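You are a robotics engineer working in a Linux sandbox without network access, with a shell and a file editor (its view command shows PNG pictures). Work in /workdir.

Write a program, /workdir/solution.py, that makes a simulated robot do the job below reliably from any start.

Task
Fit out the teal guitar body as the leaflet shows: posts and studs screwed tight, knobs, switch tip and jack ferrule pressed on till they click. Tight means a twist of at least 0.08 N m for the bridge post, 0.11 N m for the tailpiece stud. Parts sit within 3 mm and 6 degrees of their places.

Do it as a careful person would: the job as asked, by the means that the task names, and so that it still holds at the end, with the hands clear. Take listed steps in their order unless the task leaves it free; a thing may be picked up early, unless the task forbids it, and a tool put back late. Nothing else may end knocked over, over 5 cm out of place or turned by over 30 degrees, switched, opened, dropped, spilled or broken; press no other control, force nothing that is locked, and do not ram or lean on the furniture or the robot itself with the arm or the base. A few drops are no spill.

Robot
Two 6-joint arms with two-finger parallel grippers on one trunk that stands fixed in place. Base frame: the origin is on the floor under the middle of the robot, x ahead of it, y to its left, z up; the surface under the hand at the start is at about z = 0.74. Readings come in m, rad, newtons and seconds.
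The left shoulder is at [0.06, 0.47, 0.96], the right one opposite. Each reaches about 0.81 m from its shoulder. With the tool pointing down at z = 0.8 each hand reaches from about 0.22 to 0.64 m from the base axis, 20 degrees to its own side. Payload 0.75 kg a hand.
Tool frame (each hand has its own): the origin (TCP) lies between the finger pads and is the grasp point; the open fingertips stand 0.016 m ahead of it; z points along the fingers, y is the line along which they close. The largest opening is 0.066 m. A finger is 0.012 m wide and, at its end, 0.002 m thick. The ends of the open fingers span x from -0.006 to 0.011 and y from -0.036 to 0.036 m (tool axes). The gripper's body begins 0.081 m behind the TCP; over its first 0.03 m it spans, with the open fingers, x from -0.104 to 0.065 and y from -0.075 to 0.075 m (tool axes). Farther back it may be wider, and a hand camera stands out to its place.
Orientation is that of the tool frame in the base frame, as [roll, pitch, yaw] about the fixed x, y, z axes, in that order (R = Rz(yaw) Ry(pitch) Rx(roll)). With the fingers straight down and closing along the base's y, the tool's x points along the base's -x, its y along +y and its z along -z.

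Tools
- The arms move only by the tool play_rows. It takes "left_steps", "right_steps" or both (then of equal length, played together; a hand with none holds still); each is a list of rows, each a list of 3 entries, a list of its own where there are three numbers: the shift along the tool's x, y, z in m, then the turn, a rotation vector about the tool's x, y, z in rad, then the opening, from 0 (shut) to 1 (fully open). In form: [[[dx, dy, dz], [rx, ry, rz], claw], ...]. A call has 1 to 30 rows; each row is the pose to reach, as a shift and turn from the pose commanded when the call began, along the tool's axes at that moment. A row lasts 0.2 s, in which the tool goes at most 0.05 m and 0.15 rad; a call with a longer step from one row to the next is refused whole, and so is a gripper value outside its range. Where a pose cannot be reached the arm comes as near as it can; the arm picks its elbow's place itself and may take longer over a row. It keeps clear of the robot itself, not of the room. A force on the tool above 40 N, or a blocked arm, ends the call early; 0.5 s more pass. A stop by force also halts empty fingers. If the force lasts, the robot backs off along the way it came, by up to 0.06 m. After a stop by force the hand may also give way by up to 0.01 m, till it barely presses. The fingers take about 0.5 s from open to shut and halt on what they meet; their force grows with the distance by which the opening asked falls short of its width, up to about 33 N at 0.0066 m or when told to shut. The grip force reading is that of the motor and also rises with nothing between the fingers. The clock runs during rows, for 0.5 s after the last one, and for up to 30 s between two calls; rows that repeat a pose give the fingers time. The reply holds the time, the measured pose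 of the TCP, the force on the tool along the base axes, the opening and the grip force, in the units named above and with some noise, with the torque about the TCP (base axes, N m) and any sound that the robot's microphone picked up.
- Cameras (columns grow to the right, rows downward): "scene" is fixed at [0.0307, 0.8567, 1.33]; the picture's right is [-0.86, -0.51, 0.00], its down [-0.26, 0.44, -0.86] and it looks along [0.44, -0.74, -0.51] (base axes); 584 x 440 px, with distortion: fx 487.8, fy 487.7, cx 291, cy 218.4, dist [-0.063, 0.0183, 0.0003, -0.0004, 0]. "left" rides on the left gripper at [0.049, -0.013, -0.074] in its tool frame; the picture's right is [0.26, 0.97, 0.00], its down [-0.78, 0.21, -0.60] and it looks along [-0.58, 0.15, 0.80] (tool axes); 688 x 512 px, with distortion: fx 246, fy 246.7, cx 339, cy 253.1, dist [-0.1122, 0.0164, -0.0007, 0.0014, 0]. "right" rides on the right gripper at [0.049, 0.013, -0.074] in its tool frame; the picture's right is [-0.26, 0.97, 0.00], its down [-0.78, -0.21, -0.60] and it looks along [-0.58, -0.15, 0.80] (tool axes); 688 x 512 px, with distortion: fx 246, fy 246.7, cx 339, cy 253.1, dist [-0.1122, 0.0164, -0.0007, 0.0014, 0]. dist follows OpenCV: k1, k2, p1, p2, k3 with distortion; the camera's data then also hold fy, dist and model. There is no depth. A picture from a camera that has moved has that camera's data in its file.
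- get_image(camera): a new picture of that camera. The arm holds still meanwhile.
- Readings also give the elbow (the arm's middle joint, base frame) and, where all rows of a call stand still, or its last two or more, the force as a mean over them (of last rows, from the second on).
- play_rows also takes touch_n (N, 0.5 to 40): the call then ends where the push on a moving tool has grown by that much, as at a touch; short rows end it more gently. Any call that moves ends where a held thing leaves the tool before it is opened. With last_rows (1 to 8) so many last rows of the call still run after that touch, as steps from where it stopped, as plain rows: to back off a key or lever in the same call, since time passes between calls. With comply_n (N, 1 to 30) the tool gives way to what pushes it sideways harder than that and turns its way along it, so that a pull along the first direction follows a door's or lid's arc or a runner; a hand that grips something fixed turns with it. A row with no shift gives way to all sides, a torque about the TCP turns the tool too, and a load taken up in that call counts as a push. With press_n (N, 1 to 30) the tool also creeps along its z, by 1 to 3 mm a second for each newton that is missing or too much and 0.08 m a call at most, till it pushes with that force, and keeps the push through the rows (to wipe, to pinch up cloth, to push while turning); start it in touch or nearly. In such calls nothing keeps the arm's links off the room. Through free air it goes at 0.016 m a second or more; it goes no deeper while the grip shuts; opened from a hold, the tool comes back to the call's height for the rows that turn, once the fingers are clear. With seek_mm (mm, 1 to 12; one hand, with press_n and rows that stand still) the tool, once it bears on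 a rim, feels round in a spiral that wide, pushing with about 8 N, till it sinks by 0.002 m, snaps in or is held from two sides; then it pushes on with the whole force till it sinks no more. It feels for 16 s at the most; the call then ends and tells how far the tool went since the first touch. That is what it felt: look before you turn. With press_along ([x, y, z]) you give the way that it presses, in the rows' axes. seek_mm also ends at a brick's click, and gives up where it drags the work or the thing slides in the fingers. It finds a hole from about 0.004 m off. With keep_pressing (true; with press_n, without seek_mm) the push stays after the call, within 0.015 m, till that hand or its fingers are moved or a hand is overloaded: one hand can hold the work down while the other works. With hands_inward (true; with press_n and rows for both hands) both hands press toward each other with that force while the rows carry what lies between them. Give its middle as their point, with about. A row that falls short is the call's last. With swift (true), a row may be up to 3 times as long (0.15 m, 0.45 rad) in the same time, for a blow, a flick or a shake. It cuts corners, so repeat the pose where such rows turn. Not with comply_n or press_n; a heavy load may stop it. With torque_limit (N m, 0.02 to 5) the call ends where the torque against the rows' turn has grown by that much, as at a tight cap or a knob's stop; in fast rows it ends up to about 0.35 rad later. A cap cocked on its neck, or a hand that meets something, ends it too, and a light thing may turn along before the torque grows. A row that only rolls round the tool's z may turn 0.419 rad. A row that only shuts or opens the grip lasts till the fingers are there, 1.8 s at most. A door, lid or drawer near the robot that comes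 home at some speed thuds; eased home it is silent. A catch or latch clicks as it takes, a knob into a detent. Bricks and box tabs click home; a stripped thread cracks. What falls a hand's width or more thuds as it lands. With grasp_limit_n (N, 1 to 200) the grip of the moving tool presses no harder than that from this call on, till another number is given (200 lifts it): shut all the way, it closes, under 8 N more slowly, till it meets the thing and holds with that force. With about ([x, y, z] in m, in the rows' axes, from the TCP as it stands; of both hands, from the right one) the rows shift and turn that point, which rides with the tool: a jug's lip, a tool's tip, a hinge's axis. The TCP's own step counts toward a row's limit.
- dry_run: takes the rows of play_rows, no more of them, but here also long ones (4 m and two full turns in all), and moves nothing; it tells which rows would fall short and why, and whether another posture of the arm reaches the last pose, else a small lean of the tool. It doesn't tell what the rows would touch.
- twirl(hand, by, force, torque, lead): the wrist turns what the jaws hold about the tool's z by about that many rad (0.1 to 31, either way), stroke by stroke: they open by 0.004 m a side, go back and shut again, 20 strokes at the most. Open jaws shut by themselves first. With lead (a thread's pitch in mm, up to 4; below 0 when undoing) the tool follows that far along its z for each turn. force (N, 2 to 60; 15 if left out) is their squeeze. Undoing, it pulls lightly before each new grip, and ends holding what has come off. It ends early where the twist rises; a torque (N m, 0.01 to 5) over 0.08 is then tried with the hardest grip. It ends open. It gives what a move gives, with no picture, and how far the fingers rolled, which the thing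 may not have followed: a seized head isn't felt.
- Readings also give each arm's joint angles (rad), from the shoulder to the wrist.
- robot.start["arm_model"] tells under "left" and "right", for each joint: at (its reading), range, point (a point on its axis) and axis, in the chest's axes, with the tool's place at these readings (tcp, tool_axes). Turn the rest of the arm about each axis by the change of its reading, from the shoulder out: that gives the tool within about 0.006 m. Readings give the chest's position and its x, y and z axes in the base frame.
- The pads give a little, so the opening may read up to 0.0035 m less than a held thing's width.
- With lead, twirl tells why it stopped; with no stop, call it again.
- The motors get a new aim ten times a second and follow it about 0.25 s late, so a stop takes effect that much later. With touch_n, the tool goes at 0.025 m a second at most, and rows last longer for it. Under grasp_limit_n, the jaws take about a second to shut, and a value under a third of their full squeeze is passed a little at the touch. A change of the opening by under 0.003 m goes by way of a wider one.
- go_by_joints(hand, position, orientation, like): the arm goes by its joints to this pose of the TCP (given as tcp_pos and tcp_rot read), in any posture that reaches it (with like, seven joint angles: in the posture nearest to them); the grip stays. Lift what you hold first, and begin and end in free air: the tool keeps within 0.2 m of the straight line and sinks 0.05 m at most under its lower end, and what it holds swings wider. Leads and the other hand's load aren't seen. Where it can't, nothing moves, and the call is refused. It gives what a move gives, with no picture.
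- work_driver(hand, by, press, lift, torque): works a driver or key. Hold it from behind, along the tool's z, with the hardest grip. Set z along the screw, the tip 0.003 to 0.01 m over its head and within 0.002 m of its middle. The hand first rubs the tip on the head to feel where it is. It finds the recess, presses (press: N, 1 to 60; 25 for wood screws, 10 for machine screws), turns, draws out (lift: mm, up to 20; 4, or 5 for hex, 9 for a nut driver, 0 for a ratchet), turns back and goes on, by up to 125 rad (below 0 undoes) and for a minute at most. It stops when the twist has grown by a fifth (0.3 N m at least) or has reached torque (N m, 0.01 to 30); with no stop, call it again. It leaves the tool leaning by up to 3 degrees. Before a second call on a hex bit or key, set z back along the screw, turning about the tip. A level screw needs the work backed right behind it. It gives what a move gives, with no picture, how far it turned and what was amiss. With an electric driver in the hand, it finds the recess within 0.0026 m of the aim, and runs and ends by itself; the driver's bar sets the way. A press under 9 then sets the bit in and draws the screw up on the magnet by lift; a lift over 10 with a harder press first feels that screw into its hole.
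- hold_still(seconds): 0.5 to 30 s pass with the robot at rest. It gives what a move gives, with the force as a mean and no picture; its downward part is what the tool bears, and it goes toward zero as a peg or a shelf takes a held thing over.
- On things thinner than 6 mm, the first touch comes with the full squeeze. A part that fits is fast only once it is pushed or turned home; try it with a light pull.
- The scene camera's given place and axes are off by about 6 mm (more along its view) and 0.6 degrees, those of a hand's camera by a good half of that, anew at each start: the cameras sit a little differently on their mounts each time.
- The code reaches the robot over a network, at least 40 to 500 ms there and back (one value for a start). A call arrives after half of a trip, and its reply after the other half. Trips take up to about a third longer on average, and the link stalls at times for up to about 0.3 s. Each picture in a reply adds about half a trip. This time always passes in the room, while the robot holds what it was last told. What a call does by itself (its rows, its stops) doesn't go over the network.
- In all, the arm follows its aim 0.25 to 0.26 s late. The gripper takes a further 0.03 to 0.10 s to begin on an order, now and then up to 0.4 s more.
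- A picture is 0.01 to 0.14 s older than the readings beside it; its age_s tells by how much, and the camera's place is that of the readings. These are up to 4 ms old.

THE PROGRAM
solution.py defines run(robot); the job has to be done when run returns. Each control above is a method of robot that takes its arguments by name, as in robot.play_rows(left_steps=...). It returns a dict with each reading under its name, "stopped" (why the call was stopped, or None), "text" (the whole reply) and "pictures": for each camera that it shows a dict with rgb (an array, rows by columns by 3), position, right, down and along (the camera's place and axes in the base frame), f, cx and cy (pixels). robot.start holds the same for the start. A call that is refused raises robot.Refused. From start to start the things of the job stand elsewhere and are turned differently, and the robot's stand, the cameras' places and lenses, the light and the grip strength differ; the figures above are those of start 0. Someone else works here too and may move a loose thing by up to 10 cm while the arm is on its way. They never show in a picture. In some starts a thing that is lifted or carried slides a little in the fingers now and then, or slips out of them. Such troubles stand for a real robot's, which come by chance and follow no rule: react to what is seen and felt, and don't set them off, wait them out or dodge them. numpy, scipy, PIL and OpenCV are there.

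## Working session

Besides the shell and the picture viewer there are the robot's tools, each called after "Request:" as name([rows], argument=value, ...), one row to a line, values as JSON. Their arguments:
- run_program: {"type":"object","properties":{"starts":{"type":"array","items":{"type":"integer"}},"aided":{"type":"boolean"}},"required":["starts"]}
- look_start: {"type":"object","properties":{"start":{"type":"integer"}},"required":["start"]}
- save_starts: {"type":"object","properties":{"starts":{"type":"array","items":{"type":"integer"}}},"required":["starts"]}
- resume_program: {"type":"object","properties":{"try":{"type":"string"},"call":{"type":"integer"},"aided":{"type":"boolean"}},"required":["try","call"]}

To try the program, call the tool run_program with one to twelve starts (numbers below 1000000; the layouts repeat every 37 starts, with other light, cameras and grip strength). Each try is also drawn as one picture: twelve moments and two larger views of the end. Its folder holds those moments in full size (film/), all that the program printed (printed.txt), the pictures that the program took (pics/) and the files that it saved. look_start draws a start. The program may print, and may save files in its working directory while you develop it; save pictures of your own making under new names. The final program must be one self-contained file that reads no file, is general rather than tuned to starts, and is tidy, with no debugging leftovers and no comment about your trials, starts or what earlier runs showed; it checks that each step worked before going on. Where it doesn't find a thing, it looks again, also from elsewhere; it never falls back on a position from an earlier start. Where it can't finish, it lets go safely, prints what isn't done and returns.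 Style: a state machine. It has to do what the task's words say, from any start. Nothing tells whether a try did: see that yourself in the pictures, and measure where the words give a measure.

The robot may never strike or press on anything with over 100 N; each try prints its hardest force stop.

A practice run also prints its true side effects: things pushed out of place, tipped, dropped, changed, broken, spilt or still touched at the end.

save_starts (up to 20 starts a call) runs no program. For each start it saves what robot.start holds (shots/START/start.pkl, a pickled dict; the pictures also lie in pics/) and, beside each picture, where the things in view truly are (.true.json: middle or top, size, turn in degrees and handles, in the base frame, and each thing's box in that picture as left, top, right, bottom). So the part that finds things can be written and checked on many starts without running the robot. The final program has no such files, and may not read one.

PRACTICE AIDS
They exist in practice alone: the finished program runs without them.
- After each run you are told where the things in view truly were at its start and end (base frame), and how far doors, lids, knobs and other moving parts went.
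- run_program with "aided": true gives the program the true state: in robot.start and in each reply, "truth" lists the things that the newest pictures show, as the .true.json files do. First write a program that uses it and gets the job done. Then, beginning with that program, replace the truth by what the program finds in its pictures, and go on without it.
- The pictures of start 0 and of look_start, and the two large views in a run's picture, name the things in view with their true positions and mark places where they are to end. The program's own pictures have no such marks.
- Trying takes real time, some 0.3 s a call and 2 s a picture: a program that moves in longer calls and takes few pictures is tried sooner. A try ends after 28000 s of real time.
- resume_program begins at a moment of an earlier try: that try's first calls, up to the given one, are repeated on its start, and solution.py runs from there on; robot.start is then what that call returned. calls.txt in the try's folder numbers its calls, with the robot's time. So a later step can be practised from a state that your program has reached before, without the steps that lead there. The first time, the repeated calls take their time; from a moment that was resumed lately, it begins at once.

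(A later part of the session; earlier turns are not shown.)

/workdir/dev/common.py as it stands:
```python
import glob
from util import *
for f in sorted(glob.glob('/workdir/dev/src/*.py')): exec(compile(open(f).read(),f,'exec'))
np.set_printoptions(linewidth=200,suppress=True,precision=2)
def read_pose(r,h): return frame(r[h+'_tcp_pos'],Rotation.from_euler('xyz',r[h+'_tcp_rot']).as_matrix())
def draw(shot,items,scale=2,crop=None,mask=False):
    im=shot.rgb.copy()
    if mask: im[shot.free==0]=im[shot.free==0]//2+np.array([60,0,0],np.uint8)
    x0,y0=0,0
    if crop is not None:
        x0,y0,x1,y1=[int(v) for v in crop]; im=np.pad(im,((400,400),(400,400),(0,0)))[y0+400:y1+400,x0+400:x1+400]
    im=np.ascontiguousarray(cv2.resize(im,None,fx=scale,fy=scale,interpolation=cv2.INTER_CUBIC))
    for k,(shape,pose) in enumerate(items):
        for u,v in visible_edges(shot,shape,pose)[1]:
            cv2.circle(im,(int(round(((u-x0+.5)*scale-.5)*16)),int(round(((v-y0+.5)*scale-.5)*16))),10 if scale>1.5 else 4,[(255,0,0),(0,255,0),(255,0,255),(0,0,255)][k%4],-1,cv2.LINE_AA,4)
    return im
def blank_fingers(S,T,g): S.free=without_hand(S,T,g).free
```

Request:
run_program(starts=[74,76,79,80,81,82,84,86,87,125], aided=true)

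```text
start 74: the program ran to its end; ended at 1952 s after 933 calls; force stops 0; side effects: none; picture: runs/027_start74/film.png
truly, at the start (base frame, m): neck pickup middle [0.672, -0.282, 0.752], turned 85.0 degrees; pickup ring middle [0.66, -0.418, 0.744], turned -6.0 degrees; bridge pickup middle [0.325, -0.337, 0.752], turned 70.0 degrees; pickup ring middle [0.433, -0.35, 0.744], turned -70.0 degrees; guitar bridge middle [0.449, -0.511, 0.746], turned 57.0 degrees; tailpiece middle [0.388, -0.26, 0.746], turned 102.0 degrees; white pickguard middle [0.581, 0.375, 0.758], turned -84.0 degrees; switch washer middle [0.5, 0.423, 0.757], turned -84.0 degrees; bridge post middle [0.501, -0.231, 0.754], turned 132.0 degrees; tailpiece stud middle [0.287, -0.253, 0.755], turned 60.0 degrees; bridge post middle [0.516, -0.389, 0.754], turned 56.0 degrees; tailpiece stud middle [0.349, -0.477, 0.755], turned 81.0 degrees; volume knob middle [0.272, 0.405, 0.747], turned -101.0 degrees; volume knob middle [0.416, 0.356, 0.747], turned -4.0 degrees; tone knob middle [0.755, 0.3, 0.747], turned 118.0 degrees; tone knob middle [0.369, 0.435, 0.747], turned -50.0 degrees
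truly, at the end (base frame, m): neck pickup middle [0.672, -0.282, 0.752], turned 85.0 degrees; pickup ring middle [0.66, -0.418, 0.744], turned -6.0 degrees; bridge pickup middle [0.325, -0.337, 0.752], turned 70.0 degrees; pickup ring middle [0.433, -0.35, 0.744], turned -70.0 degrees; guitar bridge middle [0.449, -0.511, 0.746], turned 57.0 degrees; tailpiece middle [0.388, -0.26, 0.746], turned 102.0 degrees; white pickguard middle [0.581, 0.375, 0.758], turned -84.0 degrees; switch washer middle [0.5, 0.423, 0.757], turned -84.0 degrees; bridge post middle [0.499, 0.078, 0.788], turned 172.0 degrees; tailpiece stud middle [0.287, -0.253, 0.755], turned 60.0 degrees; bridge post middle [0.425, 0.078, 0.788], turned 60.0 degrees; tailpiece stud middle [0.349, -0.477, 0.755], turned 81.0 degrees; volume knob middle [0.272, 0.405, 0.747], turned -101.0 degrees; volume knob middle [0.416, 0.356, 0.747], turned -4.0 degrees; tone knob middle [0.755, 0.3, 0.747], turned 118.0 degrees; tone knob middle [0.369, 0.435, 0.747], turned -50.0 degrees
calls 933 pics 176 sim 1952 wall 3020 cpu 1044 mem 292 left [2, 3, 4, 5, 6, 7, 8, 9, 10, 11, 12, 13, 14, 15, 16, 17]

start 76: the program ran to its end; ended at 1890 s after 1005 calls; force stops 0; side effects: none; picture: runs/027_start76/film.png
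truly, at the start (base frame, m): neck pickup middle [0.491, -0.147, 0.752], turned -87.0 degrees; pickup ring middle [0.676, -0.304, 0.744], turned 160.0 degrees; bridge pickup middle [0.319, -0.186, 0.752], turned 123.0 degrees; pickup ring middle [0.583, -0.377, 0.744], turned -161.0 degrees; guitar bridge middle [0.356, -0.299, 0.746], turned -157.0 degrees; tailpiece middle [0.453, -0.271, 0.746], turned 45.0 degrees; white pickguard middle [0.549, 0.48, 0.758], turned -81.0 degrees; switch washer middle [0.465, 0.522, 0.757], turned -81.0 degrees; bridge post middle [0.449, -0.378, 0.754], turned -89.0 degrees; tailpiece stud middle [0.409, -0.385, 0.755], turned 148.0 degrees; bridge post middle [0.629, -0.263, 0.754], turned -65.0 degrees; tailpiece stud middle [0.516, -0.238, 0.749], turned -179.0 degrees; volume knob middle [0.388, 0.44, 0.747], turned 10.0 degrees; volume knob middle [0.292, 0.376, 0.747], turned -10.0 degrees; tone knob middle [0.4, 0.535, 0.747], turned 106.0 degrees; tone knob middle [0.637, 0.63, 0.747], turned 3.0 degrees
truly, at the end (base frame, m): neck pickup middle [0.462, 0.043, 0.782], turned -89.0 degrees; pickup ring middle [0.461, 0.128, 0.788], turned -90.0 degrees; bridge pickup middle [0.461, 0.128, 0.782], turned 90.0 degrees; pickup ring middle [0.463, 0.043, 0.788], turned -89.0 degrees; guitar bridge middle [0.461, 0.181, 0.798], turned -90.0 degrees; tailpiece middle [0.46, 0.228, 0.79], turned 90.0 degrees; white pickguard middle [0.389, 0.075, 0.785], turned -89.0 degrees; switch washer middle [0.547, -0.007, 0.785], turned -67.0 degrees; bridge post middle [0.424, 0.18, 0.788], turned -28.0 degrees; tailpiece stud middle [0.502, 0.229, 0.788], turned -131.0 degrees; bridge post middle [0.498, 0.181, 0.788], turned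 1.0 degrees; tailpiece stud middle [0.42, 0.228, 0.788], turned -159.0 degrees; volume knob middle [0.331, 0.216, 0.794], turned -34.0 degrees; volume knob middle [0.371, 0.187, 0.794], turned -25.0 degrees; tone knob middle [0.375, 0.26, 0.794], turned 60.0 degrees; tone knob middle [0.335, 0.277, 0.794], turned -43.0 degrees
calls 1005 pics 146 sim 1889 wall 2368 cpu 283 mem 292 left []

start 79: the program ran to its end; ended at 1544 s after 868 calls; force stops 0; side effects: none; picture: runs/027_start79/film.png
truly, at the start (base frame, m): neck pickup middle [0.337, -0.193, 0.752], turned -91.0 degrees; pickup ring middle [0.578, -0.443, 0.744], turned -137.0 degrees; bridge pickup middle [0.723, -0.28, 0.752], turned 140.0 degrees; pickup ring middle [0.449, -0.194, 0.744], turned 93.0 degrees; guitar bridge middle [0.342, -0.297, 0.746], turned -12.0 degrees; tailpiece middle [0.325, -0.401, 0.746], turned 65.0 degrees; white pickguard middle [0.59, 0.43, 0.758], turned -91.0 degrees; switch washer middle [0.516, 0.488, 0.757], turned -91.0 degrees; bridge post middle [0.467, -0.301, 0.754], turned -109.0 degrees; tailpiece stud middle [0.492, -0.237, 0.755], turned 17.0 degrees; bridge post middle [0.286, -0.339, 0.754], turned 117.0 degrees; tailpiece stud middle [0.392, -0.311, 0.755], turned 44.0 degrees; volume knob middle [0.267, 0.166, 0.747], turned -99.0 degrees; volume knob middle [0.298, 0.401, 0.747], turned -133.0 degrees; tone knob middle [0.409, 0.565, 0.747], turned -150.0 degrees; tone knob middle [0.433, 0.517, 0.747], turned -12.0 degrees
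truly, at the end (base frame, m): neck pickup middle [0.46, -0.01, 0.782], turned 90.0 degrees; pickup ring middle [0.461, -0.009, 0.788], turned 90.0 degrees; bridge pickup middle [0.46, 0.075, 0.782], turned -90.0 degrees; pickup ring middle [0.461, 0.075, 0.788], turned -90.0 degrees; guitar bridge middle [0.46, 0.129, 0.798], turned 90.0 degrees; tailpiece middle [0.46, 0.176, 0.79], turned 90.0 degrees; white pickguard middle [0.388, 0.024, 0.785], turned -90.0 degrees; switch washer middle [0.545, -0.059, 0.785], turned -112.0 degrees; bridge post middle [0.498, 0.129, 0.788], turned -46.0 degrees; tailpiece stud middle [0.501, 0.177, 0.788], turned 80.0 degrees; bridge post middle [0.424, 0.128, 0.788], turned 129.0 degrees; tailpiece stud middle [0.419, 0.176, 0.788], turned 122.0 degrees; volume knob middle [0.371, 0.135, 0.794], turned -129.0 degrees; volume knob middle [0.33, 0.165, 0.794], turned -163.0 degrees; tone knob middle [0.335, 0.226, 0.794], turned 150.0 degrees; tone knob middle [0.375, 0.208, 0.794], turned -57.0 degrees
calls 868 pics 118 sim 1544 wall 2001 cpu 193 mem 292 left []

start 80: the program ran to its end; ended at 1692 s after 874 calls; force stops 0; side effects: none; picture: runs/027_start80/film.png
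truly, at the start (base frame, m): neck pickup middle [0.325, -0.258, 0.752], turned -62.0 degrees; pickup ring middle [0.516, -0.469, 0.744], turned 9.0 degrees; bridge pickup middle [0.339, -0.374, 0.752], turned -106.0 degrees; pickup ring middle [0.456, -0.275, 0.744], turned -115.0 degrees; guitar bridge middle [0.426, -0.436, 0.746], turned 12.0 degrees; tailpiece middle [0.719, -0.456, 0.746], turned -63.0 degrees; white pickguard middle [0.569, 0.353, 0.758], turned -90.0 degrees; switch washer middle [0.493, 0.409, 0.757], turned -90.0 degrees; bridge post middle [0.336, -0.45, 0.754], turned 177.0 degrees; tailpiece stud middle [0.604, -0.474, 0.755], turned -58.0 degrees; bridge post middle [0.652, -0.248, 0.75], turned -84.0 degrees; tailpiece stud middle [0.453, -0.351, 0.755], turned -60.0 degrees; volume knob middle [0.406, 0.305, 0.747], turned 120.0 degrees; volume knob middle [0.514, 0.482, 0.747], turned 2.0 degrees; tone knob middle [0.416, 0.502, 0.747], turned -53.0 degrees; tone knob middle [0.676, 0.428, 0.747], turned -3.0 degrees
truly, at the end (base frame, m): neck pickup middle [0.463, -0.059, 0.782], turned -89.0 degrees; pickup ring middle [0.463, -0.059, 0.788], turned 91.0 degrees; bridge pickup middle [0.463, 0.027, 0.782], turned 90.0 degrees; pickup ring middle [0.463, 0.027, 0.788], turned 90.0 degrees; guitar bridge middle [0.463, 0.079, 0.798], turned -90.0 degrees; tailpiece middle [0.462, 0.127, 0.79], turned 90.0 degrees; white pickguard middle [0.391, -0.027, 0.785], turned -90.0 degrees; switch washer middle [0.547, -0.109, 0.785], turned -127.0 degrees; tailpiece stud middle [0.422, 0.127, 0.788], turned 49.0 degrees; bridge post middle [0.426, 0.079, 0.788], turned -83.0 degrees; tailpiece stud middle [0.504, 0.127, 0.788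], turned 35.0 degrees; volume knob middle [0.373, 0.086, 0.794], turned 105.0 degrees; volume knob middle [0.333, 0.116, 0.794], turned -58.0 degrees; tone knob middle [0.378, 0.159, 0.794], turned -99.0 degrees; tone knob middle [0.338, 0.177, 0.794], turned -48.0 degrees; switch tip middle [0.548, -0.109, 0.8], turned -144.0 degrees
calls 874 pics 127 sim 1692 wall 2051 cpu 234 mem 292 left []

start 81: the program ran to its end; ended at 1378 s after 774 calls; force stops 0; side effects: none; picture: runs/027_start81/film.png
truly, at the start (base frame, m): neck pickup middle [0.352, -0.235, 0.752], turned 92.0 degrees; pickup ring middle [0.743, -0.279, 0.744], turned 24.0 degrees; bridge pickup middle [0.33, -0.312, 0.752], turned -73.0 degrees; pickup ring middle [0.454, -0.265, 0.744], turned 117.0 degrees; guitar bridge middle [0.509, -0.383, 0.746], turned -160.0 degrees; tailpiece middle [0.362, -0.408, 0.746], turned -29.0 degrees; white pickguard middle [0.573, 0.374, 0.758], turned -90.0 degrees; switch washer middle [0.498, 0.43, 0.757], turned -90.0 degrees; bridge post middle [0.44, -0.491, 0.754], turned 89.0 degrees; tailpiece stud middle [0.412, -0.356, 0.755], turned 86.0 degrees; bridge post middle [0.601, -0.493, 0.754], turned 99.0 degrees; tailpiece stud middle [0.629, -0.332, 0.755], turned 136.0 degrees; volume knob middle [0.51, 0.556, 0.747], turned 12.0 degrees; volume knob middle [0.379, 0.35, 0.747], turned -125.0 degrees; tone knob middle [0.739, 0.309, 0.747], turned -170.0 degrees; tone knob middle [0.31, 0.399, 0.747], turned 131.0 degrees
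truly, at the end (base frame, m): neck pickup middle [0.462, -0.059, 0.782], turned 90.0 degrees; pickup ring middle [0.463, -0.059, 0.788], turned -90.0 degrees; bridge pickup middle [0.462, 0.026, 0.782], turned 90.0 degrees; pickup ring middle [0.463, 0.027, 0.788], turned -90.0 degrees; guitar bridge middle [0.462, 0.079, 0.798], turned 90.0 degrees; tailpiece middle [0.461, 0.127, 0.79], turned 90.0 degrees; white pickguard middle [0.39, -0.027, 0.785], turned -90.0 degrees; switch washer middle [0.547, -0.109, 0.785], turned -127.0 degrees; bridge post middle [0.425, 0.079, 0.788], turned 150.0 degrees; volume knob middle [0.331, 0.116, 0.794], turned -63.0 degrees; volume knob middle [0.372, 0.086, 0.794], turned -156.0 degrees; tone knob middle [0.336, 0.177, 0.794], turned -154.0 degrees; tone knob middle [0.376, 0.159, 0.794], turned 102.0 degrees; switch tip middle [0.546, -0.109, 0.799], turned 162.0 degrees; jack ferrule middle [0.411, 0.213, 0.782], turned 171.0 degrees; trim board middle [0.538, 0.375, 0.751], turned -90.0 degrees
calls 774 pics 103 sim 1378 wall 1859 cpu 154 mem 289 left []

start 82: the program ran to its end; ended at 1967 s after 1093 calls; force stops 0; side effects: none; picture: runs/027_start82/film.png
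truly, at the start (base frame, m): neck pickup middle [0.32, -0.287, 0.752], turned 83.0 degrees; pickup ring middle [0.478, -0.294, 0.744], turned -79.0 degrees; bridge pickup middle [0.346, -0.373, 0.752], turned 40.0 degrees; pickup ring middle [0.365, -0.53, 0.744], turned -120.0 degrees; guitar bridge middle [0.344, -0.443, 0.746], turned -83.0 degrees; tailpiece middle [0.625, -0.539, 0.746], turned -37.0 degrees; white pickguard middle [0.573, 0.325, 0.758], turned -90.0 degrees; switch washer middle [0.498, 0.38, 0.757], turned -90.0 degrees; bridge post middle [0.449, -0.445, 0.754], turned 1.0 degrees; tailpiece stud middle [0.518, -0.508, 0.755], turned 180.0 degrees; bridge post middle [0.513, -0.404, 0.754], turned 34.0 degrees; tailpiece stud middle [0.34, -0.522, 0.757], turned 105.0 degrees; volume knob middle [0.398, 0.298, 0.747], turned 52.0 degrees; volume knob middle [0.418, 0.359, 0.747], turned -102.0 degrees; tone knob middle [0.544, 0.457, 0.747], turned -20.0 degrees; tone knob middle [0.316, 0.393, 0.747], turned 114.0 degrees
truly, at the end (base frame, m): neck pickup middle [0.462, -0.11, 0.782], turned 90.0 degrees; pickup ring middle [0.462, -0.024, 0.788], turned 90.0 degrees; bridge pickup middle [0.461, -0.025, 0.782], turned -90.0 degrees; pickup ring middle [0.461, -0.111, 0.788], turned -90.0 degrees; guitar bridge middle [0.462, 0.028, 0.798], turned 90.0 degrees; tailpiece middle [0.461, 0.077, 0.79], turned 90.0 degrees; white pickguard middle [0.39, -0.078, 0.785], turned -90.0 degrees; switch washer middle [0.547, -0.159, 0.785], turned -37.0 degrees; bridge post middle [0.425, 0.028, 0.788], turned -14.0 degrees; tailpiece stud middle [0.502, 0.077, 0.788], turned -75.0 degrees; tailpiece stud middle [0.42, 0.076, 0.788],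 turned -43.0 degrees; volume knob middle [0.372, 0.035, 0.794], turned 24.0 degrees; volume knob middle [0.332, 0.065, 0.794], turned -145.0 degrees; tone knob middle [0.336, 0.126, 0.794], turned -63.0 degrees; tone knob middle [0.376, 0.108, 0.794], turned 86.0 degrees; switch tip middle [0.547, -0.159, 0.799], turned -29.0 degrees
calls 1093 pics 141 sim 1967 wall 2507 cpu 397 mem 290 left []

start 84: the program ran to its end; ended at 1777 s after 970 calls; force stops 0; side effects: none; picture: runs/027_start84/film.png
truly, at the start (base frame, m): neck pickup middle [0.443, -0.263, 0.752], turned -84.0 degrees; pickup ring middle [0.705, -0.275, 0.744], turned 175.0 degrees; bridge pickup middle [0.702, -0.38, 0.752], turned -173.0 degrees; pickup ring middle [0.444, -0.366, 0.744], turned -110.0 degrees; guitar bridge middle [0.417, -0.471, 0.746], turned 148.0 degrees; tailpiece middle [0.535, -0.464, 0.746], turned -109.0 degrees; white pickguard middle [0.562, 0.348, 0.758], turned -88.0 degrees; switch washer middle [0.484, 0.4, 0.757], turned -88.0 degrees; bridge post middle [0.342, -0.332, 0.754], turned 78.0 degrees; tailpiece stud middle [0.519, -0.278, 0.755], turned 154.0 degrees; bridge post middle [0.356, -0.374, 0.754], turned -132.0 degrees; tailpiece stud middle [0.334, -0.238, 0.755], turned -63.0 degrees; volume knob middle [0.407, 0.356, 0.747], turned -74.0 degrees; volume knob middle [0.262, 0.072, 0.747], turned -131.0 degrees; tone knob middle [0.657, 0.348, 0.747], turned -125.0 degrees; tone knob middle [0.712, 0.281, 0.747], turned -21.0 degrees
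truly, at the end (base frame, m): neck pickup middle [0.464, -0.059, 0.782], turned -90.0 degrees; pickup ring middle [0.464, 0.025, 0.788], turned -90.0 degrees; bridge pickup middle [0.464, 0.025, 0.782], turned -90.0 degrees; pickup ring middle [0.465, -0.058, 0.788], turned -90.0 degrees; guitar bridge middle [0.464, 0.078, 0.798], turned -90.0 degrees; tailpiece middle [0.463, 0.127, 0.79], turned 90.0 degrees; white pickguard middle [0.391, -0.027, 0.785], turned -90.0 degrees; switch washer middle [0.548, -0.109, 0.785], turned -127.0 degrees; bridge post middle [0.5, 0.079, 0.788], turned 130.0 degrees; tailpiece stud middle [0.422, 0.126, 0.788], turned -133.0 degrees; bridge post middle [0.426, 0.078, 0.788], turned -3.0 degrees; tailpiece stud middle [0.504, 0.127, 0.788], turned -56.0 degrees; volume knob middle [0.333, 0.115, 0.794], turned -108.0 degrees; volume knob middle [0.373, 0.085, 0.794], turned -112.0 degrees; tone knob middle [0.378, 0.158, 0.794], turned -155.0 degrees; tone knob middle [0.338, 0.176, 0.794], turned 159.0 degrees
calls 970 pics 128 sim 1777 wall 2302 cpu 298 mem 293 left []

start 86: the program ran to its end; ended at 1512 s after 782 calls; force stops 1, the hardest at 49 N; side effects: none; picture: runs/027_start86/film.png
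truly, at the start (base frame, m): neck pickup middle [0.295, -0.138, 0.752], turned -89.0 degrees; pickup ring middle [0.441, -0.21, 0.744], turned 93.0 degrees; bridge pickup middle [0.317, -0.274, 0.752], turned 130.0 degrees; pickup ring middle [0.548, -0.356, 0.744], turned -85.0 degrees; guitar bridge middle [0.235, -0.243, 0.746], turned -156.0 degrees; tailpiece middle [0.434, -0.313, 0.746], turned -86.0 degrees; white pickguard middle [0.552, 0.487, 0.758], turned -90.0 degrees; switch washer middle [0.477, 0.542, 0.757], turned -90.0 degrees; bridge post middle [0.391, -0.429, 0.754], turned 44.0 degrees; tailpiece stud middle [0.429, -0.148, 0.755], turned 35.0 degrees; bridge post middle [0.462, -0.271, 0.754], turned 128.0 degrees; tailpiece stud middle [0.364, -0.154, 0.755], turned -98.0 degrees; volume knob middle [0.337, 0.439, 0.747], turned 172.0 degrees; volume knob middle [0.247, 0.42, 0.747], turned 44.0 degrees; tone knob middle [0.366, 0.632, 0.747], turned 95.0 degrees; tone knob middle [0.341, 0.496, 0.747], turned -74.0 degrees
truly, at the end (base frame, m): neck pickup middle [0.413, 0.043, 0.782], turned 90.0 degrees; pickup ring middle [0.411, 0.128, 0.788], turned 90.0 degrees; bridge pickup middle [0.411, 0.128, 0.782], turned 90.0 degrees; pickup ring middle [0.413, 0.044, 0.788], turned 90.0 degrees; guitar bridge middle [0.411, 0.18, 0.798], turned -90.0 degrees; tailpiece middle [0.41, 0.228, 0.79], turned 90.0 degrees; white pickguard middle [0.339, 0.075, 0.785], turned -89.0 degrees; switch washer middle [0.497, -0.007, 0.785], turned 157.0 degrees; bridge post middle [0.374, 0.18, 0.788], turned 119.0 degrees; tailpiece stud middle [0.452, 0.229, 0.788], turned 99.0 degrees; bridge post middle [0.448, 0.181, 0.788], turned -166.0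 degrees; volume knob middle [0.281, 0.216, 0.794], turned 126.0 degrees; volume knob middle [0.321, 0.187, 0.794], turned 14.0 degrees; tone knob middle [0.285, 0.277, 0.794], turned 20.0 degrees; tone knob middle [0.325, 0.26, 0.794], turned -120.0 degrees; switch tip middle [0.496, -0.007, 0.8], turned -178.0 degrees
calls 782 pics 102 sim 1512 wall 1860 cpu 173 mem 290 left []

start 87: the program ran to its end; ended at 3181 s after 1594 calls; force stops 0; side effects: none; picture: runs/027_start87/film.png
truly, at the start (base frame, m): neck pickup middle [0.366, -0.264, 0.752], turned -15.0 degrees; pickup ring middle [0.472, -0.259, 0.744], turned -82.0 degrees; bridge pickup middle [0.698, -0.411, 0.752], turned 110.0 degrees; pickup ring middle [0.478, -0.336, 0.744], turned -84.0 degrees; guitar bridge middle [0.356, -0.398, 0.746], turned -93.0 degrees; tailpiece middle [0.437, -0.458, 0.746], turned -87.0 degrees; white pickguard middle [0.586, 0.414, 0.758], turned -94.0 degrees; switch washer middle [0.514, 0.475, 0.757], turned -94.0 degrees; bridge post middle [0.508, -0.362, 0.754], turned -104.0 degrees; tailpiece stud middle [0.296, -0.262, 0.755], turned -43.0 degrees; bridge post middle [0.374, -0.351, 0.754], turned 8.0 degrees; tailpiece stud middle [0.274, -0.316, 0.755], turned -139.0 degrees; volume knob middle [0.335, 0.411, 0.747], turned 96.0 degrees; volume knob middle [0.388, 0.312, 0.747], turned -70.0 degrees; tone knob middle [0.279, 0.281, 0.747], turned -45.0 degrees; tone knob middle [0.413, 0.385, 0.747], turned 75.0 degrees
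truly, at the end (base frame, m): neck pickup middle [0.46, -0.055, 0.782], turned -88.0 degrees; pickup ring middle [0.459, 0.03, 0.788], turned 92.0 degrees; bridge pickup middle [0.458, 0.03, 0.782], turned 92.0 degrees; pickup ring middle [0.461, -0.055, 0.788], turned -88.0 degrees; guitar bridge middle [0.455, 0.082, 0.798], turned 92.0 degrees; tailpiece middle [0.454, 0.13, 0.79], turned -88.0 degrees; white pickguard middle [0.387, -0.026, 0.785], turned -88.0 degrees; switch washer middle [0.546, -0.103, 0.785], turned -172.0 degrees; tailpiece stud middle [0.495, 0.131, 0.788], turned 25.0 degrees; bridge post middle [0.419, 0.081, 0.788], turned -95.0 degrees; volume knob middle [0.325, 0.115, 0.794], turned 54.0 degrees; volume knob middle [0.366, 0.086, 0.794], turned -97.0 degrees; tone knob middle [0.328, 0.176, 0.794], turned -44.0 degrees; tone knob middle [0.369, 0.159, 0.794], turned 47.0 degrees; switch tip middle [0.546, -0.103, 0.8], turned 77.0 degrees; jack ferrule middle [0.402, 0.214, 0.782], turned -108.0 degrees
calls 1594 pics 258 sim 3180 wall 4166 cpu 908 mem 293 left []

start 125: the program ran to its end; ended at 2150 s after 1039 calls; force stops 0; side effects: none; picture: runs/027_start125/film.png
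truly, at the start (base frame, m): neck pickup middle [0.283, -0.388, 0.752], turned -173.0 degrees; pickup ring middle [0.493, -0.418, 0.744], turned -147.0 degrees; bridge pickup middle [0.382, -0.335, 0.752], turned 97.0 degrees; pickup ring middle [0.689, -0.533, 0.744], turned 156.0 degrees; guitar bridge middle [0.734, -0.334, 0.746], turned 55.0 degrees; tailpiece middle [0.483, -0.58, 0.746], turned -142.0 degrees; white pickguard middle [0.572, 0.251, 0.758], turned -95.0 degrees; switch washer middle [0.502, 0.314, 0.757], turned -95.0 degrees; bridge post middle [0.387, -0.459, 0.754], turned -127.0 degrees; tailpiece stud middle [0.697, -0.398, 0.755], turned -158.0 degrees; bridge post middle [0.344, -0.523, 0.754], turned -9.0 degrees; tailpiece stud middle [0.556, -0.529, 0.755], turned -7.0 degrees; volume knob middle [0.409, 0.243, 0.747], turned -119.0 degrees; volume knob middle [0.654, 0.186, 0.747], turned -177.0 degrees; tone knob middle [0.295, 0.281, 0.747], turned 13.0 degrees; tone knob middle [0.32, 0.426, 0.747], turned -47.0 degrees
truly, at the end (base frame, m): neck pickup middle [0.461, -0.162, 0.782], turned 90.0 degrees; pickup ring middle [0.462, -0.076, 0.788], turned -89.0 degrees; bridge pickup middle [0.461, -0.077, 0.782], turned 91.0 degrees; pickup ring middle [0.462, -0.162, 0.788], turned 90.0 degrees; guitar bridge middle [0.461, -0.024, 0.798], turned -90.0 degrees; tailpiece middle [0.46, 0.025, 0.79], turned 91.0 degrees; white pickguard middle [0.39, -0.129, 0.785], turned -90.0 degrees; switch washer middle [0.546, -0.21, 0.785], turned -172.0 degrees; tailpiece stud middle [0.502, 0.025, 0.788], turned -160.0 degrees; bridge post middle [0.424, -0.024, 0.788], turned 5.0 degrees; tailpiece stud middle [0.42, 0.024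, 0.788], turned -5.0 degrees; volume knob middle [0.371, -0.017, 0.794], turned -131.0 degrees; volume knob middle [0.331, 0.013, 0.794], turned 152.0 degrees; tone knob middle [0.376, 0.056, 0.794], turned -2.0 degrees; tone knob middle [0.336, 0.074, 0.794], turned -91.0 degrees; switch tip middle [0.546, -0.211, 0.799], turned 104.0 degrees
calls 1039 pics 104 sim 2150 wall 2349 cpu 229 mem 293 left []
```

```bash
cd /workdir/dev; python3 s.py 027_start74; sed -n '/^STEP 2 /,$p' ../runs/027_start74/out.txt | cut -c1-220 | head -90
```

```text
== 027_start74
survey -tailpiece body [465.9 75.2 785. -90.2]
0 #46 R0f D L8> I V81,80,
1 #82 R24> I V73,75,
0 #104 R! 25.3 T!0.27 T!0.27 V89,88,
1 #151 R! 25.0 T!0.07 T!0.07 V92,91,
2 #193 S#193 SC:e10/0.48t92 R90(c96.1)~ S#237 SC:e10/0.47t90 R90(c95.4)~ S#281 SC:e12/0.52t77 R90(c88.8)~ S#321 SC:e11/0.49t79 R90(c85.9)~ S#361 SC:e11/0.49t92 R90(c96.9)(f49)~ S#401 SC:e10/0.46t92 R90(c96.7)~ S#441 SC:no SC:no S#484 SC:e11/0.50t79 R90(c97.2)~ S#524 SC:no SC:e9/0.45t93 R90(c91.8)~ S#579 SC:e13/0.54t77 R90(c87.8)~ S#619 SC:e11/0.50t79 R90(c99.8)~ S#659 SC:e11/0.49t80 R90(c100.3)~ S#699 SC:e11/0.50t80 R90(c94.9)~ S#739 SC:e13/0.54t81 R90(c44.9)~ S#779 SC:e13/0.54t77 R90(c40.8)~ S#819 SC:e11/0.50t83 R90(c41.0)~ S#859 SC:e13/0.53t78 R90(c37.4)~ S#901 SC:e13/0.54t78 R90(c39.6) | The tailpiece could not be brought to its place. W | calls 933 pics 176 sim 1952 wall 3020 cpu 1044 mem 292 left [2, 3, 4, 5, 6, 7, 8, 9, 10, 11, 12, 13, 14, 15, 16, 17]
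STEP 2 tailpiece #193 t397
 PLAN #193 t397
 SEARCH #193 t397
   cal#204 [ 0.7 -0.1  1.1]
   cal#208 [-0.1  0.5  0.6]
   weigh#212 e10/0.57(549,-288,751)t163 e8/0.49(390,-267,749)t69 e8/0.65(310,-278,747)t4 
 SCRUTINISE #212 t417
   cal#217 [-0.2  0.6 -0.7]
   weigh#225 e10/0.48(552,-286,748)t92 
 PLAN #225 t461
   plan right cost 96.1 gcost 8.0 lean 90 seats 0 [-1.5 20.   5.8] places 54 width 12
 APPROACH #225 t461
    travel#226 [-1.8 -1.2 -2.6] gap 36.0
   fit#227 0.57 [ 5.  -1.9  2.2 -0.  -9.7 -0. ]
 TAKE #227 t469
    travel#228 [-1.2  0.1 -2.9] gap 23.0
    sink[9.] [-2.6  0.5  9.   0.1] F [-7 -3  4]
    sink[4.] [3.1 2.3 8.6 0.3] F [-4 -1  7]
    sink[0.2] [3.5 2.4 8.2 0.2] F [-10  -3  14]
    sink[4.] [3.4 2.3 8.2 0.1] F [-5 -2 13]
    sink[0.2] [3.8 2.4 8.3 0. ] F [-9 -2 17]
    sink[8.8] [-2.7 -1.7  9.2  0.3] F [7 3 4]
    settled#234 False
    gap 0.0 21.9
 SEARCH #237 t484
   cal#242 [-0.9 -0.3 -0.1]
   cal#246 [-0.   0.2  0.3]
   weigh#254 e13/0.72(549,-289,743)t103 e12/0.69(556,-293,748)t76 e8/0.52(549,-309,749)t114 
 SCRUTINISE #254 t500
   weigh#267 e10/0.47(550,-288,749)t90 e13/0.52(555,-288,750)t76 e9/0.44(550,-317,749)t110 
 PLAN #267 t545
   plan right cost 95.4 gcost 7.0 lean 90 seats 0 [ 1.5 -0.1  5.8] places 54 width 12
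 APPROACH #267 t545
    travel#268 [-0.5 -2.  -1.1] gap 36.0
   fit#269 0.54 [ 1.9  1.2  1.7  0.1 -9.3 -0.1]
 TAKE #269 t553
    travel#270 [-1.8 -0.1 -1.8] gap 22.8
    sink[9.] [-2.1 -0.5  9.5  0.1] F [-8 -3  6]
    sink[4.] [2.5 1.1 9.3 0.1] F [-9 -3 10]
    sink[0.2] [5.2 2.2 9.  0.1] F [-11  -4  15]
    sink[4.] [4.8 2.2 9.1 0.1] F [-5 -2 13]
    sink[0.2] [4.7 2.2 9.  0.1] F [-3  0 14]
    sink[4.] [3.  1.  9.1 0.3] F [-1  1 12]
    sink[0.2] [3.1 1.  8.9 0.4] F [-3  0 16]
    sink[9.4] [-3.6 -1.6  9.4  0.3] F [9 4 2]
    settled#278 False
    gap 0.0 21.7
 SEARCH #281 t571
   cal#286 [-0.6  0.1 -0.3]
   cal#290 [-0.1  0.2  0.3]
   weigh#298 e13/0.72(543,-330,745)t101 e13/0.73(542,-355,750)t104 e13/0.71(542,-338,752)t104 
 SCRUTINISE #298 t587
   weigh#311 e12/0.52(550,-356,749)t77 e12/0.51(551,-292,749)t76 e12/0.51(551,-317,749)t76 
 PLAN #311 t632
   plan right cost 88.8 gcost 7.0 lean 90 seats 0 [-1.5  0.1  5.8] places 54 width 12
 APPROACH #311 t632
    travel#312 [-1.2 -2.  -1.7] gap 36.0
   fit#313 0.55 [-1.8  0.8  0.9 -0.1  9.1 -0.1]
 TAKE #313 t646
    travel#314 [1.5 0.2 0.2] gap 23.0
    sink[9.] [-1.   0.1 12.  -0.1] F [-7 -2  7]
    sink[4.] [ 2.4  0.6 11.4  0. ] F [-10  -2  16]
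    sink[0.2] [ 4.2  1.2 10.8  0.1] F [-13  -3  23]
    sink[11.3] [ 2.6  1.  11.5  0. ] F [6 3 5]
    settled#318 False
    gap 0.0 21.8
 SEARCH #321 t658
   cal#330 [0.2 0.1 0.4]
   weigh#338 e9/0.45(552,-333,750)t75 e9/0.45(552,-359,750)t75 e8/0.43(549,-300,749)t101 
 SCRUTINISE #338 t676
   weigh#351 e11/0.49(551,-357,750)t79 e10/0.46(552,-332,750)t76 e8/0.42(549,-302,749)t100 
 PLAN #351 t720
   plan right cost 85.9 gcost 8.0 lean 90 seats 0 [-1.5 20.   5.8] places 54 width 12
 APPROACH #351 t720
    travel#352 [-0.9 -1.1 -0.9] gap 35.5
   fit#353 0.58 [-0.7 -0.2  0.7  0.1  8.5 -0.1]
 TAKE #353 t733
    travel#354 [ 2.5 -1.   0.3] gap 22.6
    sink[9.] [ 0.1  1.6 11.1  0.1] F [0 0 2]
    sink[4.] [ 0.4  1.5 10.1  0.1] F [-8 -1 12]
    sink[0.2] [2.9 1.6 9.7 0.1] F [-13  -1  21]
    sink[10.2] [ 1.3  1.3 10.1  0.3] F [5 2 4]
    settled#358 False
    gap 0.0 21.2
 SEARCH #361 t746
   cal#370 [-0.6 -0.   0.2]
   weigh#378 e9/0.47(552,-318,750)t76 e10/0.47(552,-332,750)t76 e9/0.45(552,-294,750)t76 
 SCRUTINISE #378 t764
   weigh#391 e11/0.49(549,-301,749)t92 e11/0.50(552,-358,750)t79 e10/0.48(551,-330,750)t79 
 PLAN #391 t808
```

```bash
cd /workdir/dev; for s in 87 82 86 125; do echo == $s; python3 s.py 027_start$s; done
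```

```text
== 87
== 027_start87
survey -knob -ferrule -stud body [456.1 74.9 785. -89.2]
0 #46 R0f(cal5.4)f D L4(cal6.5)>> I V79,79,
1 #87 R24(cal2.5)>(cal4.2)> I(stir6)>>> I(stir4)>> I V75,78,
0 #134 R(cal3.2)! 27.1 T!0.55 T0.57! 28.2 T!0.11 V84,84,
1 #215 R! 26.1 T!0.10 T!0.07 V90,90,
2 #261 R0f {SLIP#270} S#271 SC(cal1.8):e22/0.72t90=t90 R90(c34.5)t45 D S#320(cal1.7) SC:e15/0.55t13=t0 R0f D L0> I V79,80,
3 #391 R0f D L0> I(stir6)>> I(stir4)> I(stir4)>> I(stir4) V75,77, S#462 SC:e12/0.50t12=t0 L0 I> I V78,79,
4 #521 S#521 S#540 S#557 S#574 S#591 SC:e12/0.77t1=t0 R0f D L0> I V65,65,
3 #660 R V35,43,23,34,21,43, S#679 SC:e11/0.73t19=t22 S#709 SC:e10/0.47t16=t0 L11 I V62,54,
3 #765 L8(f39)>(cal6.9)>> I V90,92,
3 #793 R! 38.9 T!0.18 T!0.19 V84,86,
4 #851 R! 38.9 T!0.24 T!0.26 V91,91,
5 #910 R4f D L0> I V74,77,
6 #950 R24> {SLIP#961} S#962 SC:e20/0.63t1=t0 R24> I V77,77,
7 #1021 R4> I(stir4)> I V81,81,
8 #1049 R24> I V86,86,
9 #1067 R4> I V79,79,
10 #1084 L4>> I V79,79,
11 #1108 S#1108 S#1125 S#1142 S#1159 S#1176 S#1193 SC:e11/0.70t1 L12> Ip V94,94, PUSH* V84,84,
12 #1260 L0f D R12> I V87,87,
13 #1299 L0(f00) S#1303 SC:e6/0.67t0 L4f D R12> I*p V65,78, PUSH V60,65,
14 #1384 L0> Ip* V82,84,
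15 #1404 S#1404 S#1421 S#1438 S#1455 S#1472 S#1489 S#1506 SC:e18/0.88t0=t0 L4> I*(stir4)p V81,81,
16 #1555 L0> I*p V96,96,
17 #1575 L4> I*p V93,93, W | calls 1594 pics 258 sim 3180 wall 4166 cpu 908 mem 293 left []
== 82
== 027_start82
survey -stud body [466. 22.8 785. -90.9]
0 #46 R24> I V78,79,
1 #65 R12> I V83,84,
0 #82 R! 27.0 T!0.43 T!0.46 V81,80,
1 #249 R! 25.7 T!0.30 T!0.27 V90,90,
2 #302 R0(f04) S#306 SC:e16/0.58t0=t0 R12f D L0> I> I V80,79,
3 #389 R0f D L8> I V78,80,
4 #428 S#428 S#447 S#464 SC:no S#494 S#511 S#528 S#545 SC:e8/0.57t149=t147 R112(c35.9)~t91 D S#593 SC:e10/0.64t86=t90 R48> I(stir4) V68,72,
3 #642 R {SLIP#671} V79,81, R! 30.2 T0.59! 37.4 T!0.06 T!0.02 V82,84,
4 #724 R! 38.0 T!0.32 T!0.34 V90,92,
5 #781 R16> I V84,85,
6 #801 R8> I V66,64,
7 #821 R0> I V68,69,
8 #839 R8> I V85,85,
9 #860 R4> I V77,78,
10 #879 L16> I V64,64,
11 #900 L40>> I(stir4)p* V77,78,
12 #929 L0f D R0> I V91,91,
13 #967 L0f D R4> I*p V70,76,
14 #1016 L4> I*p V80,80,
15 #1035 L0> I*p V83,83,
16 #1052 L0> I*p V96,96,
17 #1069 L0> I*p V94,94, W | calls 1093 pics 141 sim 1967 wall 2507 cpu 397 mem 290 left []
== 86
== 027_start86
survey -ferrule body [416.9 171.9 785. -90.7]
0 #46 R0f D L0>> I V80,80,
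1 #87 R0f D L0> I V78,79,
0 #126 R! 25.1 T!0.11 T!0.11 V89,88,
1 #169 R! 25.1 T!0.30 T!0.32 V88,89,
2 #216 R4f D L0> I V86,86,
3 #252 R0f D L0> I V84,88,
4 #288 R0f D L0> I V63,63,
3 #323 R! 38.1 T!0.31 T!0.34 V92,92,
4 #372 R! 38.6 T0.57! 39.2 T0.57! 39.9 T!0.56 V91,92,
5 #433 R20 {#441 right hand out of reach, approached as far as the arm can: row 2 (row 2: the arm would meet t} {#443 right hand out of reach, approached as far as the arm can: row 2 (row 2: the arm would meet t} {#445 right hand out of reach, approached as far as the arm can: row 2 (row 2: the arm would meet t} {#447 right hand out of reach, approached as far as the arm can: row 2 (row 2: the arm would meet t} {F49#449} {#451 right hand out of reach, approached as far as the arm can: row 3 (row 3: the arm would meet t} {#453 right hand out of reach, approached as far as the arm can: row 3 (row 3: the arm would meet t} {#455 right hand out of reach, approached as far as the arm can: row 3 (row 3: the arm would meet t} {#457 right hand out of reach, approached as far as the arm can: row 3 (row 3: the arm would meet t} {#459 right hand out of reach, approached as far as the arm can: row 3 (row 3: the arm would meet t}~f D L0> I V76,77,
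6 #488 R8f D L0> I(stir4) V75,76,
7 #526 R16> I V81,82,
8 #547 R0t D L0> I V82,82,
9 #584 R16> I V87,87,
10 #604 L4> I V78,78,
11 #623 S#623 SC:e14/0.83t0 L0> I*p V82,83,
12 #671 L20> I V89,89,
13 #688 L20> Ip* V81,84,
14 #710 L4> I*p V84,84,
15 #727 L0> I*p V88,88,
16 #745 L8> Ip* V93,93,
17 #763 L4> I*p V94,94, W | calls 782 pics 102 sim 1512 wall 1860 cpu 173 mem 290 left []
== 125
== 027_start125
survey body [456.5 -24.1 785. -90.2]
0 #46 R12> I V76,78,
1 #64 R0> I V78,80,
0 #83 R! 25.0 T!0.19 T!0.15 V80,83,
1 #237 R(cal1.7)! 26.3 T!0.15 T!0.15 V82,85,
2 #290 R24> I V70,78,
3 #309 R24> I V83,82,
4 #328 R12> I V73,73,
3 #345 R! 39.4 T!0.36 T!0.37 V79,79,
4 #561 R! 38.5 T!0.12 T!0.02 V90,90,
5 #629 R23f? D R8(f28) S#649 SC:e27/0.74t0=t0 R8> I V66,67,
6 #696 R0(f06) S#698 SC:e17/0.60t0=t0 R0> I V72,72,
7 #748 R4>> I(stir4) V74,75,
8 #770 R0> I V83,83,
9 #788 R12f D R0> I V82,82,
10 #827 L28> I V80,80,
11 #847 L0> Ip* V87,88,
12 #867 L0f D R4> I V91,91,
13 #906 L0f D R0> I*p V49,59,52,54,
14 #956 L4> I*p V85,85,
15 #974 L4> I*(stir4)p V85,84,
16 #995 L4> I*p V96,96,
17 #1013 L20> I*p V93,94, W | calls 1039 pics 104 sim 2150 wall 2349 cpu 229 mem 293 left []
```

```bash
cd /workdir/dev; cat v.py; cat off.py; sed -n 1,40p ../runs/027_start74/out.txt | cut -c1-200; ls ../runs/027_start74/pics | head -60 | tr '\n' ' '
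```

```text
# usage: v.py run call[,call..] [scale] [cols] [crop half-size around fit]  -> /tmp/a.png with overlays of notes
import sys
from common import *
KINDS = {k.name: k for gs in Bench.SIDES.values() for ks in gs for k in ks}
def shots_of(run):
    L,P=load(run); G=[l for l in L if l['name']=='get_image']; out={}
    for l,p in zip(G,P):
        cam=[n for n in l['notes'] if 'camera' in n]
        out[l['n']]=(l,p,cam[0] if cam else None)
    return L,out
def shot_at(out,n):
    l,p,c=out[n]; S=Shot(p)
    if c: S.camera=c['camera']; S=without_hand(S,c['T'],c['gap'])
    return S
if __name__=='__main__':
    run=sys.argv[1]; L,out=shots_of(run); sc=float(sys.argv[3]) if len(sys.argv)>3 else 1; cols=int(sys.argv[4]) if len(sys.argv)>4 else 2; half=int(sys.argv[5]) if len(sys.argv)>5 else 0
    plain=len(sys.argv)>6
    ims=[];lab=[]
    for n in sys.argv[2].split(','):
        n=min(out,key=lambda k:abs(k-int(n))); S=shot_at(out,n); l,p,c=out[n]
        items=[(KINDS[x['kind']].shape,x['pose']) for x in l['notes'] if x.get('kind')]
        crop=None
        if half:
            u,v=S.project(apply(items[-1][1],items[-1][0].corners.mean(0))) if items else S.project(apply(c['T'],PAD_END)); crop=(u-half,v-half,u+half,v+half)
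        ims.append(draw(S,[] if plain else items,sc,crop)); lab.append('%d %s'%(n,l['tag']))
    sheet(ims,cols=cols,labels=lab)
# offline helpers: job_at(run, call), shots(run, calls)
import io, zlib, time
from v import *
import common
class Up(pickle.Unpickler):
    def persistent_load(s, p): return {'k': lambda v: KINDS[v], 's': lambda v: LEAFLET[v], 'r': lambda v: None, 'n': lambda v: None, 'c': lambda v: getattr(common, v)}[p[0]](p[1])
def job_at(run, call):
    S = pickle.load(open(glob.glob('/workdir/runs/' + run)[0] + '/snaps.pkl', 'rb')); n = max(k for k in S if k <= call)
    return Up(io.BytesIO(zlib.decompress(S[n][1]))).load()
_c = {}
def shots(run, a, b):
    if run not in _c: _c.clear(); _c[run] = shots_of(run)
    L, out = _c[run]
    return [shot_at(out, n) for n in sorted(out) if a < n <= b and out[n][2]]
def truths(run, a, b, name):
    L, out = _c[run]; name = {'amber knob': 'volume knob', 'black knob': 'tone knob', 'bridge': 'guitar bridge', 'silver pickup': 'neck pickup', 'black pickup': 'bridge pickup', 'pickguard': 'white pickguard'}.get(name, name); T = {}
    for l in L:
        if a < l['n'] <= b:
            for t in l['reply'].get('truth') or []:
                if t['name'] == name: T[tuple(np.round(t['centre'], 2))] = t
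    return list(T.values())
 SURVEY #0 t0
   cal#5 [ 4.9 -1.5  2.3]
   cal#8 [ 0.3 -0.3 -0.7]
   cal#11 [-0.2 -0.  -0.1]
   cal#17 [ 0.1 -0.4  0.5]
   cal#28 [ 4.6 -0.   0.9]
   cal#31 [ 0.  -0.3  0.5]
   cal#34 [0.5 0.3 0. ]
   cal#40 [ 0.4 -0.6  2.2]
   cal#43 [-0.7 -0.7  0.8]
   missing tailpiece
  body [465.9  75.2 785.  -90.2]
STEP 0 bridge post #46 t76
 PLAN #46 t76
   plan right cost 4.3 gcost 0.0 lean 0 seats 1 [ 0.   0.  12.5] places 18 width 19
 APPROACH #46 t76
    travel#47 [-0.5 -0.9 -3.1] gap 43.0
   cal#48 [-0.8 -0.5 -0.2]
   fit#48 0.64 [ 1.1  0.3 -0.6  0.   0.   0. ]
 TAKE #48 t109
    sink[9.] [-2.4 -0.4  9.1  0.1] F [-7 -4  2]
    sink[4.] [2.7 1.2 6.7 0.1] F [0 0 2]
    sink[0.2] [ 1.9  0.7  1.1 -0.3] F [0 1 3]
    sink[0.2] [-0.   0.1 -1.7 -0.3] F [-3 -2  1]
    sink[0.2] [-0.5 -0.4  0.8  0. ] F [0 0 4]
    settled#54 True
    gap 18.2 27.9
 CARRY #55 t120
   dest 0 [383.9 -28.  785. ] tilt 0 lean 0 cost 0.0 stretch 0.553
    travel#56 [ 0.7 -3.1 -2.6] gap 18.2
   cal#57 [ 0.1 -0.8 -0.1]
   fit#57 0.75 [ 0.7  0.7 -0.8  1.3 -0.9 -0.1]
   inspect True [-1.1 -0.5 -0.  -0.  -0.   0.2]
 SET_DOWN #57 t124
    sink[5.] [-1.9  0.5  4.6 -0.1] F [-7 -9  0]
    sink[2.] [-1.6  0.   1.7 -0.1] F [-6 -7  1]
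    sink[-0.7] [0.4 0.5 0.3 0.1] F [-3 -4  2]
 PLAN #63 t131
   plan left cost 0.2 gcost 0.0 lean 8 seats 1 [-0.  -0.4 13.2] places 18 width 19
 APPROACH #65 t135
000_left.json 000_left.png 000_right.json 000_right.png 000_scene.json 000_scene.png 003_left.json 003_left.png 006_left.json 006_left.png 009_left.json 009_left.png 013_left.json 013_left.png 016_left.json 016_left.png 020_left.json 020_left.png 023_left.json 023_left.png 027_left.json 027_left.png 031_right.json 031_right.png 033_right.json 033_right.png 037_right.json 037_right.png 041_right.json 041_right.png 044_right.json 044_right.png 048_right.json 048_right.png 051_right.json 051_right.png 055_right.json 055_right.png 058_right.json 058_right.png 069_right.json 069_right.png 081_left.json 081_left.png 088_left.json 088_left.png 098_left.json 098_left.png 103_right.json 103_right.png 113_right.json 113_right.png 124_right.json 124_right.png 128_left.json 128_left.png 179_left.json 179_left.png 181_left.json 181_left.png 
```

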